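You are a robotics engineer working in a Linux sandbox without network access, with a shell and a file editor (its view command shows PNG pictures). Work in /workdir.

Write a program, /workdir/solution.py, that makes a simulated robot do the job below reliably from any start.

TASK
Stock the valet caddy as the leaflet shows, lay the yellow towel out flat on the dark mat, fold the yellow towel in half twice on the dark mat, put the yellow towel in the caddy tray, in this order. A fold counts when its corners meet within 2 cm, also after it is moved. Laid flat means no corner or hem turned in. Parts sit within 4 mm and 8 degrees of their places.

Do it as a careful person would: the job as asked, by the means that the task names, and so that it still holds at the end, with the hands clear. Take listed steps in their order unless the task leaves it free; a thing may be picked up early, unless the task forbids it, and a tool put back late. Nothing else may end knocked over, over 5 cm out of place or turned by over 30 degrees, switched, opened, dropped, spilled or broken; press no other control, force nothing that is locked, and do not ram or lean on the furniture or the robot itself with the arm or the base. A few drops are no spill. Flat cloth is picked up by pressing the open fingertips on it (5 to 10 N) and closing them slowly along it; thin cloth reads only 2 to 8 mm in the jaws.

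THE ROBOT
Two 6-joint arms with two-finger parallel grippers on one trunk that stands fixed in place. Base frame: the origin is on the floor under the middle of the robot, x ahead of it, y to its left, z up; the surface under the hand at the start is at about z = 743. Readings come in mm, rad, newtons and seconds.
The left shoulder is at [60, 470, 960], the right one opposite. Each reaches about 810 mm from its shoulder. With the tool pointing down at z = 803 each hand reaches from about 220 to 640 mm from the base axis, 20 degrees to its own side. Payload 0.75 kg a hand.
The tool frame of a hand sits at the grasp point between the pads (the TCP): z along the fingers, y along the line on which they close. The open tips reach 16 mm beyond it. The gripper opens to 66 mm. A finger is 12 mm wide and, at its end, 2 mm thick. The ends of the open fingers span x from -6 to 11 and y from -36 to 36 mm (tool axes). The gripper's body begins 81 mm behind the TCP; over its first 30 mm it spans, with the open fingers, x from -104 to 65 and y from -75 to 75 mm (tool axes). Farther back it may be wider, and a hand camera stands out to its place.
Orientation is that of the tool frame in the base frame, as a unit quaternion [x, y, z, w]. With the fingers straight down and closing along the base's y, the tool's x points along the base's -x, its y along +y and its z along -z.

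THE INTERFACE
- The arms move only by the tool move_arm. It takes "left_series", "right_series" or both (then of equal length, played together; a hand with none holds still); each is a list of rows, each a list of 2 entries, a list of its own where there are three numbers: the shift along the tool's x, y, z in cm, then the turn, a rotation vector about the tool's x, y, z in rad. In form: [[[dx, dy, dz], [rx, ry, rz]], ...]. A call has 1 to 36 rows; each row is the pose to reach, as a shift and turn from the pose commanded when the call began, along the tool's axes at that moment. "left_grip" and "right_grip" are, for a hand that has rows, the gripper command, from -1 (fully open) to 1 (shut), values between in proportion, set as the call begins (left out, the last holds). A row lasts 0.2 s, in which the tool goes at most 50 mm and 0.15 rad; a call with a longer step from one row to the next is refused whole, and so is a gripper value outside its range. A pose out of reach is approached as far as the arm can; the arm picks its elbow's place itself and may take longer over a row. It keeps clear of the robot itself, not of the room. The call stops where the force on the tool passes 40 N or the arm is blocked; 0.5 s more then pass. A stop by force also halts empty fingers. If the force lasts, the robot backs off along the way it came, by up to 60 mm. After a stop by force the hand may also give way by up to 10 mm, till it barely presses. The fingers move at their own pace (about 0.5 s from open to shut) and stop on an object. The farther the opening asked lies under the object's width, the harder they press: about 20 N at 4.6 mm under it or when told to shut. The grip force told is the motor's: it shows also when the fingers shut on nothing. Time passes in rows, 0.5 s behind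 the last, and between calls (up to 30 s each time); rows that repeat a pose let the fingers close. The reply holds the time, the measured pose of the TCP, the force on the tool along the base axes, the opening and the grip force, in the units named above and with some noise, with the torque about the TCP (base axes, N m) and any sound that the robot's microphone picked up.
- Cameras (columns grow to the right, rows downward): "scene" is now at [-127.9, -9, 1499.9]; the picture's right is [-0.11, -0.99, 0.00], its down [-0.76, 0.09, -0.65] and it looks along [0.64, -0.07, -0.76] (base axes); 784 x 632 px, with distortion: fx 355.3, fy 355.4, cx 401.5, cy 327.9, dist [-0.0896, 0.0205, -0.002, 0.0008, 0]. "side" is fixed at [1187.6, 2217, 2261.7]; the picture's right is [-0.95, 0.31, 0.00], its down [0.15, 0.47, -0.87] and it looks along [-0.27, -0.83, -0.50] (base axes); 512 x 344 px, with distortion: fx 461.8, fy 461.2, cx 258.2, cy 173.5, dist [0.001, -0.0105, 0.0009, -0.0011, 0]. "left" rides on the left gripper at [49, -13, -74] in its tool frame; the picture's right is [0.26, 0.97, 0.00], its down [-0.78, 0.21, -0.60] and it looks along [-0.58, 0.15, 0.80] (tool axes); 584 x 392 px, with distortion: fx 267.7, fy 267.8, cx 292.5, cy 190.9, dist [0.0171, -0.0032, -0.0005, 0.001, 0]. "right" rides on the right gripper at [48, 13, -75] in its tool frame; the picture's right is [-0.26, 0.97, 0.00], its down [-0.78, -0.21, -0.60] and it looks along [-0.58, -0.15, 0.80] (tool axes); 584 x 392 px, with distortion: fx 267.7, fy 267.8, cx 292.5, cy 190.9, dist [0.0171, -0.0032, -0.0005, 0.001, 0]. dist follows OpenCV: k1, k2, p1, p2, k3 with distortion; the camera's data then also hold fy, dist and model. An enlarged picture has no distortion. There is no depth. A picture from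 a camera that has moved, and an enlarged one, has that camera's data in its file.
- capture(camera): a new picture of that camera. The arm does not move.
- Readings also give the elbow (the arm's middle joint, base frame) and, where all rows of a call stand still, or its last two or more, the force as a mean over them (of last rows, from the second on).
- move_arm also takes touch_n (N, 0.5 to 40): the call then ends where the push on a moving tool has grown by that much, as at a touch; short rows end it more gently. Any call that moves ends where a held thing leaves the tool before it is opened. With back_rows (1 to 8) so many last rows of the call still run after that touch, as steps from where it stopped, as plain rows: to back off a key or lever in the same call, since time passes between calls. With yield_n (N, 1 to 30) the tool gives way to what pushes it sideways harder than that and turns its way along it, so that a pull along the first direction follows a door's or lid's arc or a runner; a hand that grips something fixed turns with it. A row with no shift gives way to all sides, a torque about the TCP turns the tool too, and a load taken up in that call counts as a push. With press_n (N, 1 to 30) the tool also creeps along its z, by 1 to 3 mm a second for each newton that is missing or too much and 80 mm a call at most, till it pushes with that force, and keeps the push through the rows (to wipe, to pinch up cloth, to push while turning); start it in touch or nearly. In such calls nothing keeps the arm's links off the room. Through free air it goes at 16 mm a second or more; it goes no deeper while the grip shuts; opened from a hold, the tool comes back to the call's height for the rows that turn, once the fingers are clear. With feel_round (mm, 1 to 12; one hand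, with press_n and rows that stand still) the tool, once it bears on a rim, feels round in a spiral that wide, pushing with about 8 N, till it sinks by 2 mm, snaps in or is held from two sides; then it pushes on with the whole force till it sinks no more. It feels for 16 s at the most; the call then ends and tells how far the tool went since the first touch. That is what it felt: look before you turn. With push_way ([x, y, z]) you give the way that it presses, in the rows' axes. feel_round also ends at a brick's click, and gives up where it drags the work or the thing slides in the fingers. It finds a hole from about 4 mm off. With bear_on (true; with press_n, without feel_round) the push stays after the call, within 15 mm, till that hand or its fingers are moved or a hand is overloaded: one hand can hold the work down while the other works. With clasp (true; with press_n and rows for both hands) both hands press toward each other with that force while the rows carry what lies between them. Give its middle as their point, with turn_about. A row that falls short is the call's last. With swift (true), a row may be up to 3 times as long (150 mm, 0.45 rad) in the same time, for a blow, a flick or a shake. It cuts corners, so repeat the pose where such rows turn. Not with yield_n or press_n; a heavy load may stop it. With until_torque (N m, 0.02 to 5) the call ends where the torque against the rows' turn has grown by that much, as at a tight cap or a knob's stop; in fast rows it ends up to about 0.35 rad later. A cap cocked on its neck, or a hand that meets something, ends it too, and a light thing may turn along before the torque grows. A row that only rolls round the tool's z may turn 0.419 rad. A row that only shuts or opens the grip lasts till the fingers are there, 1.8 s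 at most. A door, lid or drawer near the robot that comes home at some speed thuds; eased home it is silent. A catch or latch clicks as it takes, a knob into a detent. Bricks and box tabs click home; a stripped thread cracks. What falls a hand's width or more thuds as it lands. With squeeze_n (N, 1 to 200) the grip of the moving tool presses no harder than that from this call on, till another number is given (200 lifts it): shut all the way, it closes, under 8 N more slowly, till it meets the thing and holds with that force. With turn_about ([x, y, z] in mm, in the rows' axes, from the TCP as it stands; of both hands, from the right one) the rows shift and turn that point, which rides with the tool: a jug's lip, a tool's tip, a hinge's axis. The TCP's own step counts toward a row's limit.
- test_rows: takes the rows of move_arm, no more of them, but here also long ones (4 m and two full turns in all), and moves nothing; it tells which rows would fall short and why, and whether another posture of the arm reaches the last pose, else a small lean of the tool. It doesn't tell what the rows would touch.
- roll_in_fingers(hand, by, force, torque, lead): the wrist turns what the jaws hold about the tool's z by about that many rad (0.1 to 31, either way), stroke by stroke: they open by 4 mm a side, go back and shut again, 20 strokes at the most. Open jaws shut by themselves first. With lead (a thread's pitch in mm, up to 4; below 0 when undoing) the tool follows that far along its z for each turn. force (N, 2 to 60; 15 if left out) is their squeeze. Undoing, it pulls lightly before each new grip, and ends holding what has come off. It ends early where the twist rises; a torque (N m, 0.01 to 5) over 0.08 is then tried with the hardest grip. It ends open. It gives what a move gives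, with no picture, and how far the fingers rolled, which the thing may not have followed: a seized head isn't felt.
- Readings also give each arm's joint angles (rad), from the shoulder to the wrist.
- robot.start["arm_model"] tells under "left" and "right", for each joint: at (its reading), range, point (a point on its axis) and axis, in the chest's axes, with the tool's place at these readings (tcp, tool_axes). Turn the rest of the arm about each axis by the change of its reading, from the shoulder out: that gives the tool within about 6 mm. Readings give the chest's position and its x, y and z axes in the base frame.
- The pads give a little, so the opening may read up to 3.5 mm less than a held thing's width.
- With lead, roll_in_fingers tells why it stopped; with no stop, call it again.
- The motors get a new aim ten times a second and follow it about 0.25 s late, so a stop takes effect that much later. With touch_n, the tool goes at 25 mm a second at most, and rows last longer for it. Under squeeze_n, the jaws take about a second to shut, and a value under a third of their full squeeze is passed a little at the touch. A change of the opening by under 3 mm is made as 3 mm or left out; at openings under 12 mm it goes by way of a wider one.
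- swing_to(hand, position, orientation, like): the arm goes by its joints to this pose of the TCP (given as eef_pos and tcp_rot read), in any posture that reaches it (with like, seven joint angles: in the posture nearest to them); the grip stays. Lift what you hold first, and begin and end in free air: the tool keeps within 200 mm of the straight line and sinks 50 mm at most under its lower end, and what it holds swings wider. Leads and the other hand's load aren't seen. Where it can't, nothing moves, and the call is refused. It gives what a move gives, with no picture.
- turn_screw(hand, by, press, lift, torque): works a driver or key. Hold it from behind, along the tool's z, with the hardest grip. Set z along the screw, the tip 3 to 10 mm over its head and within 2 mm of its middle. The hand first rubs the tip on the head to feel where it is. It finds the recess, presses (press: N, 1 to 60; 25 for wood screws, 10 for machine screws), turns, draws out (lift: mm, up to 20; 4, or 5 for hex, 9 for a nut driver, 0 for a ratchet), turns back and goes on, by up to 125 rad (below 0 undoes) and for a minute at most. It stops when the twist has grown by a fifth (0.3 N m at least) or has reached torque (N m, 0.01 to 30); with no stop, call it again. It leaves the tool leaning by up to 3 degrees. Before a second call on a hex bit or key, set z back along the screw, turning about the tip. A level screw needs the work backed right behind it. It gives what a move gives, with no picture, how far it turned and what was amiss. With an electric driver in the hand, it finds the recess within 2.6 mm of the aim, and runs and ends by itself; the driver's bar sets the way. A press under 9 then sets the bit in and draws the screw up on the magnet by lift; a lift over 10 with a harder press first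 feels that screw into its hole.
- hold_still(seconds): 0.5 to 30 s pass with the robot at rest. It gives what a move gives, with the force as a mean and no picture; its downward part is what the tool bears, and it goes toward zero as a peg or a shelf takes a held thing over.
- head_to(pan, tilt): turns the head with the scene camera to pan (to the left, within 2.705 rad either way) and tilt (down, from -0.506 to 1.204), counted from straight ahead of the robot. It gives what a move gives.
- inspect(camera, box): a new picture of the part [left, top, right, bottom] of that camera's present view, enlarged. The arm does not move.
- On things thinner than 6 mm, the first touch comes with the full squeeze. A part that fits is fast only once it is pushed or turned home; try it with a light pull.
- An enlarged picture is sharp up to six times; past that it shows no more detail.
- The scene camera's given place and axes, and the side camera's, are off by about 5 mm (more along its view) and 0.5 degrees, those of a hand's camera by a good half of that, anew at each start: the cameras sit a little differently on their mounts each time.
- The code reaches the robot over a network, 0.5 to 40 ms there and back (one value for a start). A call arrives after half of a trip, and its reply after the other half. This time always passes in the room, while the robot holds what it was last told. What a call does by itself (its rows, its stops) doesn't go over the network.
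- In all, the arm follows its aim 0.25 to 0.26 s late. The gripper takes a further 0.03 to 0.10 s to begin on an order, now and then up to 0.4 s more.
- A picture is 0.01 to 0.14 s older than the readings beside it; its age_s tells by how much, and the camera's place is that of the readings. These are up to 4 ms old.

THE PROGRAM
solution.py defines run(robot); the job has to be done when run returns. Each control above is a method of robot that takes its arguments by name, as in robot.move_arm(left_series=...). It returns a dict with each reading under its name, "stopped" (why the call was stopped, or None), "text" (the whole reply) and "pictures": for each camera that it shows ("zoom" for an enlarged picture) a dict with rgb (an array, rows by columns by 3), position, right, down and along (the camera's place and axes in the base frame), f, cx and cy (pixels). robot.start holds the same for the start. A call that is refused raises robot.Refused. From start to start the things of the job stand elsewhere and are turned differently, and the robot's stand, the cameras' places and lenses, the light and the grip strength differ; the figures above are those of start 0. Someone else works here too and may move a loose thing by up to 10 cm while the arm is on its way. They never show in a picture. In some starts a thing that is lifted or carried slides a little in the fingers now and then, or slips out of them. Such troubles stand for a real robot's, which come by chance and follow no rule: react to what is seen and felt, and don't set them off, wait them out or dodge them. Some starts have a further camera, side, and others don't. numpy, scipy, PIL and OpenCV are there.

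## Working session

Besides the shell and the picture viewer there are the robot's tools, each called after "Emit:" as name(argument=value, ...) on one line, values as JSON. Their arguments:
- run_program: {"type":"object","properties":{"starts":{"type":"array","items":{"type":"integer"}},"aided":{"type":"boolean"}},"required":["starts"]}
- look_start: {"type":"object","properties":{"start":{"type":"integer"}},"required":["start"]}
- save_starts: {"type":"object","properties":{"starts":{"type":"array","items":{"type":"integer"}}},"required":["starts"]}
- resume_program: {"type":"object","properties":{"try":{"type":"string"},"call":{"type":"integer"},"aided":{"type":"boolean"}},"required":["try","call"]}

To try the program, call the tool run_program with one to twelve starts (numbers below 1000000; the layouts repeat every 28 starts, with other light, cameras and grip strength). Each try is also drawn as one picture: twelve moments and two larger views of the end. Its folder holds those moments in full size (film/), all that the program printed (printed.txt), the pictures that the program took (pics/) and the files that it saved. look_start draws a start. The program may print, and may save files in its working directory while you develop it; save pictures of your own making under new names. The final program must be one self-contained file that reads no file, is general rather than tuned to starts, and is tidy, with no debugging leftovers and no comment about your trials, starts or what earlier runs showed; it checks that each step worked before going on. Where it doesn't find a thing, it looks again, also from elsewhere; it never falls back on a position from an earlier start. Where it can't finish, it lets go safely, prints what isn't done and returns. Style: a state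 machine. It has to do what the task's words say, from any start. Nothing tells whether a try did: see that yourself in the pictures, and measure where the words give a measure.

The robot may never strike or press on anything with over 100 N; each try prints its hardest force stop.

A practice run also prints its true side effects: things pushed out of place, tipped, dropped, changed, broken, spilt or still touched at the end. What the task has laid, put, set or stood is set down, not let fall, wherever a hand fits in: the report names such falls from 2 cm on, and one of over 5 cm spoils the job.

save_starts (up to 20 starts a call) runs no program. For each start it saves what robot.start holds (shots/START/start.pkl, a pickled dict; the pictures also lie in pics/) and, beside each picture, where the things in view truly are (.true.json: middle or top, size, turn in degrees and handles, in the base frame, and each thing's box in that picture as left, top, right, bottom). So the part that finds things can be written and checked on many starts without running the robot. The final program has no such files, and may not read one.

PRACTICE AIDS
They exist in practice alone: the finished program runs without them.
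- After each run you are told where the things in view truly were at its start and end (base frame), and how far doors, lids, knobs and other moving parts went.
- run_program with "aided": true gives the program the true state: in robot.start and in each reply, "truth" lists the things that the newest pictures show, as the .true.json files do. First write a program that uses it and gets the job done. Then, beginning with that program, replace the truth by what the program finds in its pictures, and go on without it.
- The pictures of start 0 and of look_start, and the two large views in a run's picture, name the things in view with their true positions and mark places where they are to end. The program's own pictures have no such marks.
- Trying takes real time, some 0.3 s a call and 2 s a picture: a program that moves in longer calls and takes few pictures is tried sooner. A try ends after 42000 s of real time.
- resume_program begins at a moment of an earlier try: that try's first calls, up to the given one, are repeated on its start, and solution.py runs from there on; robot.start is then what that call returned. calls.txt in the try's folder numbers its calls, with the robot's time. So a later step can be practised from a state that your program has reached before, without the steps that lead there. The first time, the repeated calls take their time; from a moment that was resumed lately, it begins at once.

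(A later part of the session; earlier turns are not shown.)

```bash
cd /workdir && cat src/70_cloth.py src/90_towel_job.py
```

```text
# ---------------------------------------------------------------- handling the towel

PINCH_OPENING = 44.0
FLAP = 16.0             # the cloth that a pinch leaves beyond its outer fingertip
HEM_INSET = 15.0        # and beside it
PRESS = 6.0             # newtons
STILL = np.zeros(2)
AHEAD, LEFTWARD = np.eye(2)


def pinch_place(arm, middle, way, level, yaw, tilt=0.0):
    """The place, with a yaw near the one given, at which the fingertips close along a way on
    a point; the hand leans along its heading by the tilt, or more. None if out of reach."""
    tip = at(middle, level)
    azimuth = arm.azimuth(tip)
    yaws = azimuth + wrap(bearing(way) + np.array([0.5, -0.5]) * math.pi - azimuth)
    for turned_to in sorted(yaws, key=lambda other: abs(other - yaw)):
        outward = np.sign(math.cos(turned_to - azimuth))
        for lean in tilt + outward * np.arange(0.0, 0.86, 0.05):
            place = Place(tip, turned_to, lean * heading(turned_to)).with_tip(tip)
            if arm.reaches(place, place.shifted(at(6 * heading(azimuth), 25.0))):
                return place
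    return None


def beside_corner(point, inward, along_hem):
    """The middle of a pinch near a corner, which has both fingertips on the cloth."""
    return point + (FLAP + PINCH_OPENING / 2) * inward + HEM_INSET * along_hem


def land(rig, arm):
    """Presses the fingertips down until they sink no more."""
    for _ in range(4):
        before = arm.place.tip[2]
        rig.press({arm: STILL}, PRESS, rows=6)
        trace('  pressed', arm.place.tip, arm.force)  # dev
        if arm.force[2] > 5 and (arm.place.tip[2] > before - 0.7 or arm.place.tip[2] < CLOTH_Z + 1):
            return


def press_down(rig, arm, place, opening):
    """Brings the fingertips down on a place until they press there."""
    if place is None:
        raise Trouble(f"the {arm.name} hand does not reach the towel")
    rig.travel(arm, arm.within_reach(place.shifted(55 * UP)), height=HOVER_Z, opening=opening, pause=1)
    rig.go({arm: place.shifted(32 * UP)}, speed=60, pause=2)
    for height in (20, 10, 3):
        if arm.place.tip[2] > place.tip[2] + height + 3:
            rig.move({arm: arm.place.with_tip(place.tip + height * UP)}, speed=40, pause=2)
        trace('  down', arm.place.tip - place.tip, (arm.place.lean - place.lean) * 1000)  # dev
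    land(rig, arm)


def close_on(rig, arm, sweep=STILL):
    """Closes the pressing fingertips along the cloth and eases off."""
    rig.press({arm: sweep}, PRESS, rows=7, opening=0.0, squeeze_n=12)
    trace('  pinched', arm.place.tip, arm.width)  # dev
    rig.go({arm: arm.place.shifted(10 * UP)}, speed=50)
    jaws(rig, arm)  # dev
    if arm.width < 0.7:
        raise Trouble("the fingers did not catch the towel")


def pinch(rig, arm, place):
    press_down(rig, arm, place, PINCH_OPENING)
    close_on(rig, arm)


def lead(rig, tracks, yaws=None, leans=None, speed=130.0, pause=1):
    """Takes the fingertips that hold the towel through points, turning the hands evenly to
    their last yaws and leans, and leaning them further only where their reach asks it."""
    tracks = {arm: np.vstack([arm.place.tip, points]) for arm, points in tracks.items()}
    legs = np.max([length(np.diff(points, axis=0)) for points in tracks.values()], 0) + 1e-3
    marks = np.r_[0, np.cumsum(legs)]
    stops = np.concatenate([np.linspace(a, b, math.ceil((b - a) / (0.2 * speed)) + 1)[1:]
                            for a, b in zip(marks, marks[1:])])
    paths = {}
    for arm, points in tracks.items():
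        start = arm.place
        end = replace(start, yaw=(yaws or {}).get(arm, start.yaw), lean=(leans or {}).get(arm, STILL))
        paths[arm] = []
        for stop in stops:
            tip = np.array([np.interp(stop, marks, column) for column in points.T])
            paths[arm].append(arm.within_reach(start.toward(end, stop / marks[-1]).with_tip(tip)).with_tip(tip))
    rig.go(paths, speed=1.5 * speed, pause=pause)
    if any(arm.width < 0.5 for arm in tracks):
        raise Trouble("the towel slipped out of the fingers")


def unpinch(rig, outwards):
    """Lands the pinches, which hang low over the bench, backward so that their flaps trail
    outward; then opens the pressing fingers, which draws the pinched loops flat again."""
    paths = {}
    for arm, way in outwards.items():
        here = arm.place
        spot = here.tip[:2] - FLAP * way
        place = pinch_place(arm, spot, across(heading(here.yaw)), CLOTH_Z + 6, here.yaw)
        paths[arm] = place if place and abs(place.yaw - here.yaw) < 1 else here.with_tip(at(spot, CLOTH_Z + 6))
    rig.go(paths, speed=50, pause=1)
    for arm in outwards:
        land(rig, arm)
        jaws(rig, arm)  # dev
    rig.press({arm: PINCH_OPENING * way for arm, way in outwards.items()}, PRESS, rows=9, opening=PINCH_OPENING + 10)
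    for arm in outwards: jaws(rig, arm)  # dev
    rig.go({arm: arm.within_reach(arm.place.shifted(50 * UP)) for arm in outwards}, speed=70)


def let_lie(rig, outwards):
    """Opens the hands and draws each up and outward off the towel."""
    rig.stay(list(outwards), 3, opening=30.0)
    rig.go({arm: arm.within_reach(arm.place.shifted(at(20 * way, 45.0))) for arm, way in outwards.items()}, speed=60)


def span(rig):
    return float(length(rig.left.place.tip - rig.right.place.tip))


def between_hands(rig):
    return (rig.left.place.tip[:2] + rig.right.place.tip[:2]) / 2


def abreast(rig, middles, width, way=LEFTWARD):
    """Tracks for both hands, a width apart about the middles, the left one along the way."""
    return {arm: np.asarray(middles) + arm.side * width / 2 * at(way, 0.0) for arm in rig.arms}


def stretch(rig, most):
    """Draws the right hand away from the left till the towel between them is just taut."""
    left, right = rig.arms
    way, pulls = unit(right.place.tip - left.place.tip), []
    while span(rig) < most:
        rig.go({right: right.within_reach(right.place.shifted(8 * way))}, speed=40, pause=1)
        pulls.append((left.force - right.force) @ way / 2)
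        trace('  stretch', span(rig), pulls[-1])  # dev
        if pulls[-1] > min(pulls) + 3.0:
            break
    return span(rig) - 6


def laying(end, way, drop, slide, last_height):
    """The track along a way on which cloth that hangs by the drop below the fingertips is drawn
    out flat, while its low edge trails by the slide."""
    curve = [(0.0, 0.0, 1.0), (0.0, 0.35, 1.0), (0.2, 0.7, 0.85), (0.5, 0.85, 0.68), (0.8, 0.9, 0.41),
             (0.94, 0.95, 0.21), (1.0, 1.0, 0.0)]
    track = np.array([at(end - ((1 - a) * drop + (1 - b) * slide) * way, MAT_Z + max(c * drop, last_height))
                      for a, b, c in curve])
    track[0, 2] += 35
    return track


HEM_DROP = SIDE - FLAP - PINCH_OPENING      # of the towel that hangs from one hem
FOLD_INSET = 22.0                           # of the pinches that lift the towel by a fold
EASY_REACH = np.array([390.0, 0.0])         # both hands reach all of a towel that lies here


class Job(Stocking):
    """The further states, which spread, fold and stow the towel."""

    def __init__(self, robot):
        super().__init__(robot)
        self.towel = None       # its outline as last seen
        self.left_at = None     # where it was last put down
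        self.pinches = {}       # for each hand, the place at which to take a corner
        self.turns = {}         # for each hand that holds a corner, the yaw at which to lay it
        self.inward = AHEAD     # the way in which the towel is to lie from the held hem

    @property
    def towel_spot(self):
        """The middle of the towel as it is to lie: on the mat and as much in reach as may be."""
        play = MAT_HALF - SIDE / 2 - 20
        return np.clip(EASY_REACH, self.mat.origin - play, self.mat.origin + play)

    def on_mat(self, outline):
        return bool(np.all(np.abs(self.mat.local(outline.border)) < MAT_HALF))

    def lies_flat(self, outline):
        frame, size = outline.box()
        trace('flat?', frame.origin, frame.yaw, size, 'area', outline.area / SIDE ** 2, 'dent', outline.dent(), [c.flaw for c in outline.corners()[:4]])  # dev
        return outline.area > 0.955 * SIDE ** 2 and outline.dent() < 12 and size.max() < SIDE + 20

    def find_towel(self):
        """Looks at the towel and decides what it needs next."""
        around = self.left_at if self.towel else self.mat.world([100.0, 370.0])
        self.towel = outline = scan(self.rig, self.rig.arms, around, 430 if self.towel else 330)
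        towel('scan')  # dev
        if len(outline.border) == 0:
            raise Trouble("the towel is not to be seen")
        flat = self.lies_flat(outline)
        if flat and self.on_mat(outline) and abs(outline.box()[0].yaw) < 0.35:
            return State.FOLD_ONCE
        sides = [AHEAD, -AHEAD] if flat or self.inward[0] < 0 else [-AHEAD, AHEAD]
        for self.inward in sides:
            if self.plan_corners():
                return State.TAKE_CORNERS
        return State.DRAW_OUT

    def plan_corners(self):
        """Looks for two neighbouring corners from which the towel lies about inward."""
        corners = [corner for corner in self.towel.corners() if corner.flaw < 2.5]
        for pair in itertools.permutations(corners, 2):
            hem = pair[0].point - pair[1].point
            if not (SIDE - 40 < length(hem) < SIDE + 20 and unit(hem)[1] > 0.7):
                continue
            for arm, corner in zip(self.rig.arms, pair):
                along, inward = sorted(corner.ways, key=lambda way: arm.side * way @ hem)
                turn = wrap(bearing(self.inward) - bearing(inward))
                middle = beside_corner(corner.point, inward, along)
                place = pinch_place(arm, middle, inward, self.level_at(middle) + 1.5, -arm.side * math.pi / 2 - turn)
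                self.pinches[arm] = place if abs(turn) < 1.0 else None
                self.turns[arm] = place and place.yaw + turn
            if all(self.pinches.values()):
                return True
        return False

    def take_corners(self):
        for arm in self.rig.arms:
            pinch(self.rig, arm, self.pinches[arm])
        return State.SPREAD

    def draw_out(self):
        """Hangs the towel from its best corner and draws it out along the bench."""
        rig, left = self.rig, self.rig.left
        for corner in self.towel.corners():
            along, inward = sorted(corner.ways, key=lambda way: way @ across(corner.inward))
            middle, turn = beside_corner(corner.point, inward, along), wrap(-math.pi / 4 - bearing(inward))
            place = pinch_place(left, middle, inward, self.level_at(middle) + 1.5, -0.7 * math.pi - turn)
            if place:
                break
        trace('corner', corner.point, corner.flaw, corner.parts, corner.runs, place.yaw, turn)  # dev
        rig.rest(rig.right)
        pinch(rig, left, place)
        drop = math.sqrt(2) * SIDE - PINCH_OPENING
        start = np.array([max(self.mat.origin[0] - 120, 325), max(self.mat.origin[1] - 150, -160)])
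        yaw = min(place.yaw + turn + 2 * math.pi * np.arange(-1, 2), key=lambda yaw: abs(yaw + 0.7))
        lead(rig, {left: [at(place.tip[:2] + 50 * corner.inward, MAT_Z + drop + 25)]}, speed=160)
        lead(rig, {left: [at(start, MAT_Z + drop + 25)]}, {left: yaw}, pause=4)
        lead(rig, {left: [[start[0], y, MAT_Z + z] for y, z in ((start[1] + 100, drop - 40), (315, 50), (375, 25))]})
        towel('kite')  # dev
        return State.DOUBLE

    def double(self):
        """Takes the towel's trailing corner with the other hand and lays the towel down
        doubled, so that a corner next to the first one stands out on top."""
        rig, (left, right) = self.rig, self.rig.arms
        held = left.place.tip[:2]
        outline = glance(rig, right, held - 1.15 * SIDE * LEFTWARD)
        tip = outline.border[length(outline.border - held).argmax()]
        near = outline.border[length(outline.border - tip) < 80]
        inward = unit(unit(near - tip).sum(0))
        middle = tip + 56 * inward - 13 * across(inward)
        trace('tip', tip, length(tip - held), inward, [(c.point, c.flaw, c.runs) for c in outline.corners()[:1]])  # dev
        pinch(rig, right, pinch_place(right, middle, inward, self.level_at(middle) + 1.5, 0.0))
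        drop, width = 0.72 * SIDE, span(rig) - 2
        track = laying(np.array([DECK_X + drop + 125, self.towel_spot[1] + 30]), AHEAD, drop, 70.0, 24.0)
        lifted = at(between_hands(rig) - 50 * LEFTWARD, track[0, 2])
        lead(rig, abreast(rig, [lifted, track[0] + [45, 10, 0]], width), {right: 0.0})
        width = stretch(rig, 360.0)
        lead(rig, abreast(rig, track[:1], width), pause=3)
        towel('hang1')  # dev
        lead(rig, abreast(rig, track[1:], width), speed=110)
        unpinch(rig, {right: -LEFTWARD})
        towel('triangle')  # dev
        return State.TAKE_SECOND

    def take_second(self):
        """Takes the corner next to the one that the left hand holds."""
        rig, (left, right) = self.rig, self.rig.arms
        held = left.place.tip[:2]
        outline = glance(rig, right, held - [0.65 * SIDE, 0.65 * SIDE])
        corners = [corner for corner in outline.corners() if 0.72 < length(corner.point - held) / SIDE < 1.06]
        trace('second', [(c.point, c.flaw, c.runs, length(c.point - held)) for c in corners[:2]])  # dev
        if not corners:
            raise Trouble("no second corner of the towel stands out")
        corner = corners[0]
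        along, inward = sorted(corner.ways, key=lambda way: -way @ (held - corner.point))
        middle, turn = beside_corner(corner.point, inward, along), -bearing(inward)
        place = pinch_place(right, middle, inward, self.level_at(middle) + 3, math.pi / 2 - turn)
        pinch(rig, right, place)
        self.turns = {left: left.place.yaw + math.pi / 4, right: place.yaw + turn}
        self.inward = AHEAD
        return State.SPREAD

    def spread(self):
        """Lifts the towel by two corners and lays it out flat."""
        rig = self.rig
        middle = self.towel_spot if self.inward[0] > 0 else EASY_REACH
        end = middle - (SIDE / 2 - FLAP - PINCH_OPENING + 6) * self.inward
        track = laying(end, -self.inward, HEM_DROP, 60.0, 22.0)
        top, width = track[0, 2], min(span(rig), SIDE - 2 * HEM_INSET - 20)
        way = unit((rig.left.place.tip - rig.right.place.tip)[:2])
        lead(rig, abreast(rig, [at(between_hands(rig) + 60 * self.inward, top)], width, way))
        lead(rig, abreast(rig, [at(middle, top)], width), self.turns)
        width = stretch(rig, SIDE - HEM_INSET)
        lead(rig, abreast(rig, track[:1], width), pause=4)
        towel('hang2')  # dev
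        lead(rig, abreast(rig, track[1:], width), speed=110)
        towel('laid2')  # dev
        unpinch(rig, {arm: -self.inward + 0.08 * arm.side * LEFTWARD for arm in rig.arms})
        self.left_at = middle
        return State.FIND_TOWEL

    def fold_once(self):
        """Lifts the towel by the middles of its side hems, so that it hangs doubled, turns it a
        quarter and lays it down with the fold to the right."""
        rig, (left, right) = self.rig, self.rig.arms
        corners = self.towel.quad()
        trace('quad', corners)  # dev
        for arm, (far, near) in ((left, corners[[0, 1]]), (right, corners[[3, 2]])):
            hem = unit(far - near)
            middle = (far + near) / 2 + FOLD_BIAS * hem - arm.side * FOLD_INSET * across(hem)
            pinch(rig, arm, pinch_place(arm, middle, hem, CLOTH_Z, -math.pi / 2))
        spot = np.array([self.towel_spot[0], max(self.mat.origin[1] - 110, -110)])
        track = laying(spot - 65 * LEFTWARD, -LEFTWARD, SIDE / 2 - PINCH_OPENING / 2 + 5, 70.0, 7.0)
        lead(rig, abreast(rig, [at(between_hands(rig), track[0, 2])], span(rig) - 2), speed=100)
        width = stretch(rig, SIDE - FOLD_INSET)
        middles = np.linspace(at(between_hands(rig), track[0, 2]), track[0], 7)[1:]
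        ways = heading(np.linspace(math.pi / 2, math.pi, 7)[1:])
        yaws = {arm: arm.place.yaw + math.pi / 2 for arm in rig.arms}
        lead(rig, abreast(rig, middles, width, ways), yaws, {left: 0.35 * AHEAD}, pause=4)
        towel('hangf1'); trace(span(rig), width)  # dev
        lead(rig, abreast(rig, track[1:], width, -AHEAD), leans={arm: 0.45 * LEFTWARD for arm in rig.arms}, speed=90)
        trace(span(rig), width)  # dev
        let_lie(rig, {arm: -LEFTWARD for arm in rig.arms})
        self.towel = scan(rig, rig.arms, spot)
        c = towel('fold1'); trace('box', *self.towel.box()[0].__dict__.values(), self.towel.box()[1], self.towel.dent(), fold_dist(c))  # dev
        return State.FOLD_AGAIN

    def fold_again(self):
        """Lifts the doubled towel by the middles of its long edges and lays it down again."""
        rig, (left, right) = self.rig, self.rig.arms
        corners = self.towel.quad()
        way = unit(corners[0] - corners[1] + corners[3] - corners[2])
        hems, fold, outward = corners[:2].mean(0), corners[2:].mean(0), across(way)
        rig.rest(right)  # dev
        for p in (hems + 120 * way, hems - 120 * way, hems): closeup(rig, left, at(p, CLOTH_Z), -1.57, [0, -0.25], 150, 45, 'edge')  # dev
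        press_down(rig, right, pinch_place(right, fold + 16 * outward, way, CLOTH_Z + 2, math.pi / 2, 0.7), PINCH_OPENING)
        if VARIANT(self) % 2:  # dev
            press_down(rig, left, pinch_place(left, hems - 14 * outward, outward, CLOTH_Z, 0.0), 40.0)  # dev
            close_on(rig, left, -20 * outward)  # dev
        else:  # dev
            press_down(rig, left, pinch_place(left, hems - 26 * outward, way, CLOTH_Z + 2, -math.pi / 2, 0.3), PINCH_OPENING)  # dev
            rig.press({left: -12 * outward}, PRESS, rows=6); jaws(rig, left)  # dev
            rig.go({left: left.place.shifted(14 * UP)}, speed=50)  # dev
            place = pinch_place(left, hems - 10 * outward, way, CLOTH_Z, -math.pi / 2, 0.3)  # dev
            for h in (12, 3): rig.move({left: left.place.with_tip(place.tip + h * UP)}, speed=40, pause=2)  # dev
            land(rig, left); jaws(rig, left); towel('peeled'); close_on(rig, left)  # dev
        close_on(rig, right)
        leans = {arm: arm.place.lean for arm in rig.arms}
        spot = np.array([max(self.mat.origin[0] - 80, 400), between_hands(rig)[1]])
        track = laying(spot + 65 * AHEAD, AHEAD, SIDE / 2 - PINCH_OPENING / 2 + 5, 70.0, 9.0)
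        width = span(rig)
        lead(rig, abreast(rig, [at(between_hands(rig), track[0, 2]), track[0]], width), leans=leans, speed=90, pause=3)
        towel('hangf2')  # dev
        lead(rig, abreast(rig, track[1:], width), leans={arm: lean - 0.3 * AHEAD for arm, lean in leans.items()}, speed=80)
        let_lie(rig, {arm: unit(AHEAD + arm.side * LEFTWARD) for arm in rig.arms})
        self.towel = scan(rig, rig.arms, spot, 330)
        c = towel('fold2'); trace('box', *self.towel.box()[0].__dict__.values(), self.towel.box()[1], self.towel.dent(), fold_dist(c))  # dev
        rig.rest(right); closeup(rig, left, at(self.towel.quad()[1], CLOTH_Z), -0.8, [0, 0], 150, 45, 'stack')  # dev
        return State.STOW

    def stow(self):
        """Takes the folded towel by its fold and draws it over the tray's wall into the tray."""
        rig, arm = self.rig, self.rig.right
        rig.rest(rig.left)
        self.locate_caddy()
        corners = self.towel.quad()
        inward = unit(corners[1] - corners[0] + corners[2] - corners[3])
        place = pinch_place(arm, corners[[0, 3]].mean(0) + 17 * inward, inward, CLOTH_Z + 3, math.pi / 2)
        options = []
        for sign in (1, -1):
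            way = sign * heading(self.caddy.yaw)
            end = self.caddy.world(TRAY_MIDDLE) + 55 * way
            for laps in (-1, 0, 1):
                yaw = place.yaw + wrap(bearing(-way) - bearing(inward)) + 2 * math.pi * laps
                last = Place(at(end, TRAY_Z + 30), yaw)
                if arm.reaches(last) and clearance(last, 30.0, self.standing()) > 0:
                    options.append((abs(yaw - arm.azimuth(end)), yaw, way, end))
        if not options:
            raise Trouble("the tray is out of reach")
        _, yaw, way, end = min(options, key=lambda option: option[0])
        press_down(rig, arm, place, 48.0)
        close_on(rig, arm, 24 * inward)
        drop = SIDE / 2 - 30
        track = laying(end, way, drop, 60.0, 14.0)
        track[:3, 2] += [30, 32, 20]
        lead(rig, {arm: [at(place.tip[:2] + 60 * inward, track[0, 2])]}, speed=90)
        towel('hang3'); scene(self.mat, 'p_hang3', 830., (150, 200, 100))  # dev
        lead(rig, {arm: [at(arm.place.tip, TRAVEL_Z + 20), at(track[0], TRAVEL_Z + 20)]}, {arm: yaw})
        lead(rig, {arm: track[:1]}, pause=3)
        lead(rig, {arm: track[1:]}, speed=70)
        let_lie(rig, {arm: 0.3 * way})
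        self.towel = scan(rig, [arm], self.caddy.world(TRAY_MIDDLE), 330)
        c = towel('tray'); trace('tray', self.caddy.local(c) - TRAY_MIDDLE, fold_dist(c))  # dev
        rig.rest(arm)
        return State.DONE


FOLD_BIAS = 0.0
def VARIANT(job): return int(abs(job.caddy.origin[0]) / 7)  # dev


def run_job(job, state):
    visits = Counter()
    while state is not State.DONE:
        try:
            trace('==', state.name)  # dev
            if job.caddy: save_job(job)  # dev
            visits[state] += 1  # dev
            if visits[State.FIND_TOWEL] > 4: return  # dev
            state = getattr(job, state.name.lower())()
        except Trouble as trouble:
            trace('TROUBLE', trouble)  # dev
            print(state.name, str(trouble)[:60])
            job.failures[state] += 1
            if sum(job.failures.values()) > 5 or state.value > State.CHECK_STOCK.value:
                return
            job.let_go()
            if state in (State.HAND_OVER, State.SEAT_PART, State.CHECK_STOCK):
                state = State.FIND_CADDY
```

```bash
cd /workdir && cat src/00_head.py src/10_geometry.py src/20_arm.py
```

```text
"""Stocks the valet caddy, then spreads, folds and stows the yellow towel."""
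import copy
import itertools
import math
import re
from collections import Counter
from dataclasses import dataclass, field, replace
from enum import Enum, auto

import cv2
import numpy as np
from scipy import ndimage
from scipy.optimize import least_squares, linear_sum_assignment
from scipy.spatial.transform import Rotation

# Lengths are in mm and angles in rad, in the robot's base frame unless noted.
UP = np.array([0.0, 0.0, 1.0])
MAT_Z = 743.0
BENCH_Z = 740.0
MAT_HALF = np.array([200.0, 210.0])
WORK_AREA = np.array([[-235.0, -480.0], [200.0, 548.0]])    # the bench, from the mat's middle
DECK_X, DECK_Z = 170.0, 835.0       # front edge and top of the robot's own deck
TIP = 16.0                          # the fingertips reach this far beyond the TCP
FULL_OPENING = 66.0
TRAVEL_Z = 1010.0                   # a held bottle clears the standing ones


class Trouble(Exception):
    """A step did not work out; the state machine decides what to do about it."""


# ---------------------------------------------------------------- geometry

def turned(vector):
    """The rotation matrix of a rotation vector."""
    return cv2.Rodrigues(np.asarray(vector, float))[0]


def turn_of(matrix):
    """The rotation vector of a rotation matrix."""
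    return Rotation.from_matrix(matrix).as_rotvec()


def length(vector):
    return np.linalg.norm(vector, axis=-1)


def unit(vector):
    vector = np.asarray(vector, float)
    return vector / (length(vector)[..., None] + 1e-9)


def wrap(angle):
    return (angle + math.pi) % (2 * math.pi) - math.pi


def bearing(vector):
    return math.atan2(vector[1], vector[0])


def heading(angle):
    return np.stack([np.cos(angle), np.sin(angle)], -1)


def across(vector):
    """A plane vector turned a quarter turn to the left."""
    vector = np.asarray(vector, float)
    return np.stack([-vector[..., 1], vector[..., 0]], -1)


def at(xy, z):
    """Plane points raised to the height z."""
    xy = np.asarray(xy, float)[..., :2]
    return np.concatenate([xy, np.broadcast_to(z, xy.shape[:-1])[..., None]], -1)


@dataclass
class Frame:
    """A position and heading on the bench."""
    origin: np.ndarray
    yaw: float

    def world(self, local):
        local = np.asarray(local, float)
        x = heading(self.yaw)
        return self.origin + local[..., :1] * x + local[..., 1:2] * across(x)

    def local(self, world):
        x = heading(self.yaw)
        offset = np.asarray(world, float)[..., :2] - self.origin
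        return np.stack([offset @ x, offset @ across(x)], -1)


@dataclass
class Place:
    """A tool pose: the TCP, the heading the hand camera looks in when the fingers point
    down, and the lean of the fingers from the vertical (direction times angle)."""
    point: np.ndarray
    yaw: float
    lean: np.ndarray = field(default_factory=lambda: np.zeros(2))

    @property
    def axes(self):
        tilt = turned([self.lean[1], -self.lean[0], 0.0])
        return tilt @ turned(self.yaw * UP) @ np.diag([-1.0, 1.0, -1.0])

    @property
    def tip(self):
        return self.point + TIP * self.axes[:, 2]

    def world(self, local):
        return self.point + np.asarray(local, float) @ self.axes.T

    def local(self, world):
        return (np.asarray(world, float) - self.point) @ self.axes

    def shifted(self, shift):
        return replace(self, point=self.point + shift)

    def at_height(self, z):
        return replace(self, point=at(self.point, z))

    def with_tip(self, tip):
        return self.shifted(tip - self.tip)

    def toward(self, other, share):
        return Place(self.point + share * (other.point - self.point),
                     self.yaw + share * (other.yaw - self.yaw),
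                     self.lean + share * (other.lean - self.lean))


class View:
    """A picture with the place and lens of the camera that took it."""

    def __init__(self, picture):
        self.rgb = np.ascontiguousarray(picture["rgb"])
        self.origin = np.array(picture["position"], float)
        u, _, v = np.linalg.svd(np.array([picture["right"], picture["down"], picture["along"]]))
        self.axes = (u @ v).T
        self.lens = np.array([[picture["f"], 0, picture["cx"]],
                              [0, picture.get("fy", picture["f"]), picture["cy"]], [0, 0, 1.0]])
        self.distortion = np.array(picture.get("dist", np.zeros(5)), float)
        self.size = np.array(self.rgb.shape[1::-1])
        self.free = np.ones(self.rgb.shape[:2], bool)       # not hidden by the fingers

    def project(self, points):
        local = (np.asarray(points, float) - self.origin) @ self.axes
        depth = np.maximum(local[..., 2], 1e-3)
        x, y = local[..., 0] / depth, local[..., 1] / depth
        square = np.minimum(x * x + y * y, 4.0)
        k1, k2, p1, p2, k3 = self.distortion
        gain = 1 + square * (k1 + square * (k2 + square * k3))
        x, y = np.clip(x, -9, 9), np.clip(y, -9, 9)
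        u = x * gain + 2 * p1 * x * y + p2 * (square + 2 * x * x)
        v = y * gain + 2 * p2 * x * y + p1 * (square + 2 * y * y)
        return np.stack([u, v], -1) * self.lens.diagonal()[:2] + self.lens[:2, 2]

    def sight(self, pixels):
        """The directions of pixels in the camera's own axes."""
        pixels = np.asarray(pixels, float)
        flat = cv2.undistortPoints(pixels.reshape(-1, 1, 2), self.lens, self.distortion)
        return at(flat.reshape(pixels.shape), 1.0)

    def on_level(self, pixels, z):
        rays = self.sight(pixels) @ self.axes.T
        return self.origin + rays * ((z - self.origin[2]) / np.minimum(rays[..., 2:], -1e-3))

    def sample(self, image, points, outside=0.0):
        return pick(image, self.project(points), outside)

    def behind(self, bodies):
        """A copy in which convex bodies, each given by points, hide a part of the picture."""
        hidden = np.zeros(self.free.shape, np.uint8)
        for points in bodies:
            pixels = self.project(points).clip(-5000, 5000).round().astype(np.int32)
            cv2.fillConvexPoly(hidden, cv2.convexHull(pixels), 1)
        view = copy.copy(self)
        view.free = self.free & ~grown(hidden, 0.02 * self.lens[0, 0])
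        return view

    def sees(self, points):
        return self.sample(self.free.astype(np.float32), points) > 0.99


def pick(image, pixels, outside=0.0):
    """The values of an image at fractional pixels."""
    image = np.asarray(image, np.float32)
    flat = np.asarray(pixels, np.float32).reshape(-1, 2)
    count = len(flat)
    grid = np.resize(flat, (count // 1024 + 1, 1024, 2)) if count else np.zeros((1, 1, 2), np.float32)
    values = cv2.remap(image, grid, None, cv2.INTER_LINEAR, borderValue=(outside,) * 4)
    return values.reshape(-1, *image.shape[2:])[:count].reshape(pixels.shape[:-1] + image.shape[2:])


def blurred(image, sigma):
    return cv2.GaussianBlur(np.asarray(image, np.float32), (0, 0), sigma)


def disc(radius):
    return cv2.getStructuringElement(cv2.MORPH_ELLIPSE, (2 * int(radius) + 1,) * 2)


def grown(mask, radius):
    return cv2.dilate(mask.astype(np.uint8), disc(radius)) > 0


def shrunk(mask, radius):
    return cv2.erode(mask.astype(np.uint8), disc(radius)) > 0


# ---------------------------------------------------------------- the arms

class Arm:
    """One arm's kinematics, with its calibrated joint offsets and its joints' friction."""

    JOINTS = [0, 1, 3, 4, 5, 6]
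    LAG_RISING = np.array([3.0, 10.0, 8.0, 3.0, 2.0, 4.0]) / 1000
    LAG_FALLING = np.array([-3.0, -25.0, -6.0, -3.0, -9.0, -4.0]) / 1000
    LOWEST = np.array([-2.0, -1.2, 0.55, -1.5, 0.2, -2.9])
    HIGHEST = np.array([2.0, 1.15, 2.7, 1.5, 2.1, 2.9])

    def __init__(self, name, start):
        model, chest = start["arm_model"][name], np.array(start["chest position"])
        self.name = name
        self.side = 1.0 if name == "left" else -1.0
        self.home = np.array(model["at"])[self.JOINTS]
        self.home_axes = unit(np.array(model["axis"])[self.JOINTS])
        self.home_points = np.array(model["point"])[self.JOINTS] + chest
        self.home_tcp = np.array(model["tcp"]) + chest
        self.home_tool = Rotation.from_matrix(np.array(model["tool_axes"]).T).as_matrix()
        self.shoulder = self.home_points[1]
        self.offsets = np.zeros(6)      # true joint angles less the readings
        self.mount = np.zeros(6)        # the camera's shift and turn on its mount
        self.lag = np.zeros(6)          # commanded joint angles less the readings
        self.gains = np.ones(3)         # the camera's white balance
        self.load = None                # the part that the fingers hold
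        self.read(start)
        self.eye_point = self.eye(View(start["pictures"][name]))[0]

    def read(self, reply):
        rough = np.array(reply[self.name + "_joint angles"])[self.JOINTS]
        self.told_point = np.array(reply[self.name + "_eef_pos"])
        self.told_axes = Rotation.from_quat(reply[self.name + "_tcp_rot"]).as_matrix()
        self.joints = self.refine(self.told_point, self.told_axes, rough)[0]
        self.width = reply[self.name + "_width"]
        self.force = np.array(reply[self.name + "_contact_force"])

    def forward(self, joints):
        """The TCP, the tool's axes and the Jacobian at these joint angles."""
        turn, shift = np.eye(3), np.zeros(3)
        axes, points = [], []
        for axis, point, angle in zip(self.home_axes, self.home_points, joints - self.home):
            axes.append(turn @ axis)
            points.append(turn @ point + shift)
            turn = turn @ turned(axis * angle)
            shift = points[-1] - turn @ point
        tcp = turn @ self.home_tcp + shift
        jacobian = np.hstack([np.cross(axes, tcp - np.array(points)), axes]).T
        return tcp, turn @ self.home_tool, jacobian

    def refine(self, point, axes, joints):
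        for _ in range(20):
            tcp, tool, jacobian = self.forward(joints)
            error = np.r_[point - tcp, turn_of(axes @ tool.T)]
            if length(error[:3]) < 0.05 and length(error[3:]) < 2e-4:
                return joints, True
            step = np.linalg.lstsq(jacobian, error, rcond=None)[0]
            joints = joints + step * min(1.0, 0.5 / np.abs(step).max())
        return joints, False

    def azimuth(self, point):
        return bearing(point[:2] - self.shoulder[:2])

    def solve(self, place, slack=0.0):
        """The joint readings that truly put the tool at a place; None if it is out of reach."""
        axes = place.axes
        wrist = place.point - length(self.home_tcp - self.home_points[4]) * axes[:, 2]
        if length(wrist - self.shoulder) > length(np.diff(self.home_points[[1, 2, 4]], axis=0)).sum():
            return None
        azimuth = self.azimuth(wrist)
        seed = np.array([-self.side * azimuth, 0.3, 1.3, 0.0, 1.2, self.side * (place.yaw - azimuth)])
        joints, found = self.refine(place.point, axes, seed)
        joints = joints - self.offsets
        within = np.all(joints > self.LOWEST - slack) and np.all(joints < self.HIGHEST + slack)
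        return joints if found and within else None

    def reaches(self, *places):
        return all(self.solve(place) is not None for place in places)

    @property
    def place(self):
        """Where the tool truly is."""
        tcp, axes, _ = self.forward(self.joints + self.offsets)
        lean = unit(axes[:2, 2]) * math.acos(np.clip(-axes[2, 2], -1, 1))
        upright = turned([-lean[1], lean[0], 0.0]) @ axes
        near = self.side * (self.joints[5] + self.joints[3] - self.joints[0])
        return Place(tcp, near + wrap(bearing(-upright[:, 0]) - near), lean)

    def lag_after(self, lag, step):
        """The friction's lag once the joints have been asked to turn by a step."""
        share = np.clip(np.abs(step) / 0.003, 0, 1)
        falling = self.LAG_FALLING.copy()
        falling[1] *= length(self.told_point[:2] - self.shoulder[:2]) / 330
        return lag + share * (np.where(step > 0, self.LAG_RISING, falling) - lag)

    def camera(self, joints, eye, offsets, mount):
        """The true origin and axes of the hand camera; eye is its told place on the tool."""
        tcp, axes, _ = self.forward(joints + offsets)
        return tcp + axes @ (eye[0] + mount[:3]), axes @ turned(mount[3:]) @ eye[1]

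    def eye(self, view):
        return self.told_axes.T @ (view.origin - self.told_point), self.told_axes.T @ view.axes

    def finger_outlines(self):
        """For each finger, points in the tool's axes whose hull encloses it."""
        half = self.width / 2
        shape = np.array([[x, y, z] for z, xs, ys in FINGER_SECTIONS for x in xs for y in ys])
        return [(shape + [0, half, 0]) * [1, side, 1] for side in (1, -1)]

    def leaning(self, point, yaw=None, most=0.7, spare=12.0):
        """The most upright place, leaning away from the shoulder, that reaches a point."""
        way = unit(point[:2] - self.shoulder[:2])
        for angle in np.arange(0.0, most + 0.01, 0.05):
            place = Place(np.array(point, float), bearing(way) if yaw is None else yaw, way * angle)
            if self.reaches(place.shifted(at(way * spare, spare))):
                return place
        raise Trouble(f"the {self.name} hand does not reach {np.round(point)}")

    def aimed(self, target, distance, yaw, lean):
        """The place from which the camera sees a target just beyond the open fingertips."""
        axes = Place(target, yaw, lean).axes
        return Place(target - axes @ (self.eye_point + distance * SIGHT_LINE), yaw, lean)

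    def viewpoints(self, target, distance, lowest):
        """Places from which to look down on a target, the best first and each from another side."""
        azimuth, found = self.azimuth(target), []
        for roll in (0.0, 0.8, -0.8, 1.6, -1.6, 2.4, -2.4):
            for outward in np.arange(0.0, 0.9, 0.1):
                lean = outward * heading(azimuth) - 0.3 * heading(azimuth + roll)
                place = self.aimed(target, distance, azimuth + roll, lean)
                if place.point[2] > lowest and self.reaches(place, self.aimed(target, distance, azimuth + roll, 0.9 * lean)):
                    found.append((outward + 0.05 * abs(place.yaw - self.place.yaw), place))
                    break
        return [place for _, place in sorted(found, key=lambda pair: pair[0])]

    def within_reach(self, place):
        """A place in free air, leaning further out or in if that is needed to reach it."""
        way = unit(place.point[:2] - self.shoulder[:2])
        for angle in sorted(0.05 * np.arange(-10, 29), key=lambda angle: abs(angle - 0.01)):
            leant = replace(place, lean=place.lean + way * angle)
            if self.reaches(leant, leant.shifted(at(way * 8, 0.0))):
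                return leant
        raise Trouble(f"the {self.name} hand does not reach {np.round(place.point)}")


SIGHT_LINE = np.array([-0.32, 0.0, 0.947])      # in the tool's axes
# A finger's cross sections in the tool's axes: z, its extent in x, and in y beyond the pad.
FINGER_SECTIONS = [(17.0, (-5.0, 7.0), (0.0, 3.0)),
                   (-14.0, (-8.0, 15.0), (0.0, 14.0)),
                   (-36.0, (-11.0, 17.0), (0.0, 38.0)),
                   (-70.0, (-16.0, 15.0), (0.0, 36.0))]
BODY = np.array([[-104.0, -75.0, -170.0], [65.0, 75.0, -81.0]])     # the gripper's body, in the tool's axes
BODY_POINTS = np.array(list(itertools.product(*np.linspace(*BODY, 7).T)))


def hands_apart(first, second):
    """The gap between the bodies of two hands at their places."""
    points = np.vstack([a.local(b.world(BODY_POINTS)) for a, b in ((first, second), (second, first))])
    return float(length(np.maximum(BODY[0] - points, points - BODY[1]).clip(0)).min())


class Rig:
    """The robot's controls in terms of true places."""

    def __init__(self, robot):
        self.robot = robot
        self.left, self.right = self.arms = [Arm(name, robot.start) for name in ("left", "right")]

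    def other(self, arm):
        return self.right if arm is self.left else self.left

    def _read(self, reply):
        for arm in self.arms:
            arm.read(reply)
        return reply

    def wait(self, seconds):
        self._read(self.robot.hold_still(seconds=seconds))

    @staticmethod
    def _steps(paths, speed):
        """The paths cut into rows, with the same number of rows for each arm."""
        steps = {arm: [] for arm in paths}
        starts = {arm: arm.place for arm in paths}
        for goals in zip(*paths.values()):
            goals = dict(zip(paths, goals))
            count = max(max(length(goal.point - starts[arm].point),
                            330 * length(turn_of(goal.axes @ starts[arm].axes.T)),
                            330 * abs(goal.yaw - starts[arm].yaw))
                        for arm, goal in goals.items()) / (0.2 * speed)
            count = max(1, math.ceil(count))
            for arm, goal in goals.items():
                steps[arm] += [starts[arm].toward(goal, (i + 1) / count) for i in range(count)]
            starts = goals
        return steps

    def _keep_apart(self, ways):
        now = {arm: arm.place for arm in self.arms}
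        least = min(5.0, hands_apart(*now.values()) - 2)
        for places in zip(*ways.values()):
            if hands_apart(*{**now, **dict(zip(ways, places))}.values()) < least:
                raise Trouble("the hands would meet")

    def move(self, paths, speed=200.0, opening=None, pause=0, **options):
        """Takes each arm through its places (mm a second); returns why it stopped, or None."""
        paths = {arm: path if isinstance(path, list) else [path] for arm, path in paths.items()}
        plans, ways = {}, self._steps(paths, speed)
        self._keep_apart(ways)
        for arm, steps in ways.items():
            plans[arm] = [arm.solve(step, slack=0.1) for step in steps + steps[-1:] * pause]
            if any(joints is None for joints in plans[arm]):
                raise Trouble(f"a way is out of the {arm.name} hand's reach")
        first, count = 0, len(next(iter(plans.values())))
        while first < count:
            call = dict(options)
            lags = {}
            for arm, plan in plans.items():
                call[arm.name + "_series"], lags[arm] = self._rows(arm, plan[first:first + 36])
            stopped = self._call(call, plans, opening)
            for arm, lag in lags.items():
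                arm.lag = lag * (0.0 if stopped else 1.0)
            brushed = re.search(r"row (\d+).*left the tool", stopped or "")
            if stopped and (not brushed or any(arm.load for arm in plans)):
                return stopped
            first += max(1, int(brushed[1]) - 1) if brushed else 36     # cloth that slides off is no hindrance
        return None

    @staticmethod
    def _rows(arm, plan):
        """Rows that lead the joints by their friction's lag, and the lag at their end."""
        origin, axes, _ = arm.forward(arm.joints + arm.lag)
        rows, lag, last = [], arm.lag, arm.joints
        shift, turn = np.zeros(3), np.eye(3)
        for joints in plan:
            lag, last = arm.lag_after(lag, joints - last), joints
            tcp, tool, _ = arm.forward(joints + lag)
            step, swing = axes.T @ (tcp - origin) - shift, turn_of(turn.T @ axes.T @ tool)
            share = 1 / max(1.0, length(step) / 49, length(swing) / 0.147)
            shift, turn = shift + share * step, turn @ turned(share * swing)
            rows.append([(shift / 10).tolist(), turn_of(turn).tolist()])
        return rows, lag

    def _call(self, call, arms, opening):
        if opening is not None:
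            for arm in arms:
                call[arm.name + "_grip"] = float(np.clip(1 - 2 * opening / FULL_OPENING, -1, 1))
        try:
            reply = self._read(self.robot.move_arm(**call))
        except self.robot.Refused as refusal:
            raise Trouble(f"a move was refused: {refusal}") from None
        return reply["stopped"] or ("out of reach" if "out of reach" in reply["text"] else None)

    def allows(self, arm, place):
        """Whether the robot lets a hand go straight to a place, which may be near its own deck."""
        origin, axes, _ = arm.forward(arm.joints + arm.lag)
        tcp, tool, _ = arm.forward(arm.solve(place))
        row = [(axes.T @ (tcp - origin) / 10).tolist(), turn_of(axes.T @ tool).tolist()]
        return "fall short" not in self.robot.test_rows(**{arm.name + "_series": [row]})["text"]

    def stay(self, arms, rows=1, opening=None, **options):
        """Rows that stand still, to work the fingers or to press."""
        call = {arm.name + "_series": [[[0, 0, 0], [0, 0, 0]]] * rows for arm in arms}
        return self._call({**call, **options}, arms, opening)

    def press(self, shifts, force, rows, opening=None, **options):
        """Presses hands down while each slides by its shift in all but the last two rows."""
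        call = {"press_n": force}
        for arm, shift in shifts.items():
            step = at(shift, 0.0) @ arm.told_axes / 10
            call[arm.name + "_series"] = [[(min(1.0, row / (rows - 2)) * step).tolist(), [0, 0, 0]]
                                          for row in range(1, rows + 1)]
        call["push_way"] = unit(sum(-UP @ arm.told_axes for arm in shifts)).tolist()
        return self._call({**call, **options}, list(shifts), opening)

    def go(self, paths, **options):
        """A move that has to reach its end."""
        stopped = self.move(paths, **options)
        if stopped:
            raise Trouble(f"a move ended early: {stopped}")

    def settle(self, arm, goal, spot=np.zeros(3), within=1.0, tries=3):
        """Corrects sideways until a spot that rides with the tool stands where the goal has it."""
        for _ in range(tries):
            here = arm.place
            miss = (goal.world(spot) - here.world(spot))[:2]
            trace('  settle', miss, here.point[2] - goal.point[2], length(here.lean - goal.lean) * 1000)  # dev
            if length(miss) < within:
                return
            self.go({arm: here.shifted(at(0.8 * miss, -0.7))}, pause=3)

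    def travel(self, arm, goal, height=TRAVEL_Z, **options):
        """Goes up, over and down to a place."""
        here = arm.place
        path = [goal]
        if goal.point[2] < height - 5:
            path.insert(0, arm.within_reach(goal.at_height(height)))
        if here.point[2] < height - 15:
            path.insert(0, arm.within_reach(here.at_height(height)))
        self.go({arm: path}, **options)

    def rest(self, arm):
        """Draws a hand back to its own side, out of the other's way."""
        goal = Place(at(arm.shoulder[:2] + [270.0, 0.0], TRAVEL_Z + 40), 0.0)
        if length(arm.place.point - goal.point) > 60:
            self.travel(arm, goal)

    def _true_view(self, arm, picture):
        view = View(picture)
        view.rgb = cv2.transform(view.rgb, np.diag(arm.gains))
        view.joints, view.eye = arm.joints, arm.eye(view)
        view.origin, view.axes = arm.camera(arm.joints, view.eye, arm.offsets, arm.mount)
        return view.behind([arm.place.world(outline) for outline in arm.finger_outlines()])

    def look(self, arm):
        return self._true_view(arm, self.robot.capture(camera=arm.name)["pictures"][arm.name])

    def enlarge(self, arm, view, points, margin=0.0):
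        """An enlarged picture of the part of a present view that holds the points."""
        pixels = view.project(points).reshape(-1, 2)
        low = np.clip(pixels.min(0) - margin, 0, view.size - 12)
        high = np.clip(pixels.max(0) + margin, low + 10, view.size - 1)
        reply = self.robot.inspect(camera=arm.name, box=[int(v) for v in (*low, *high)])
        return self._true_view(arm, reply["pictures"]["zoom"])
```

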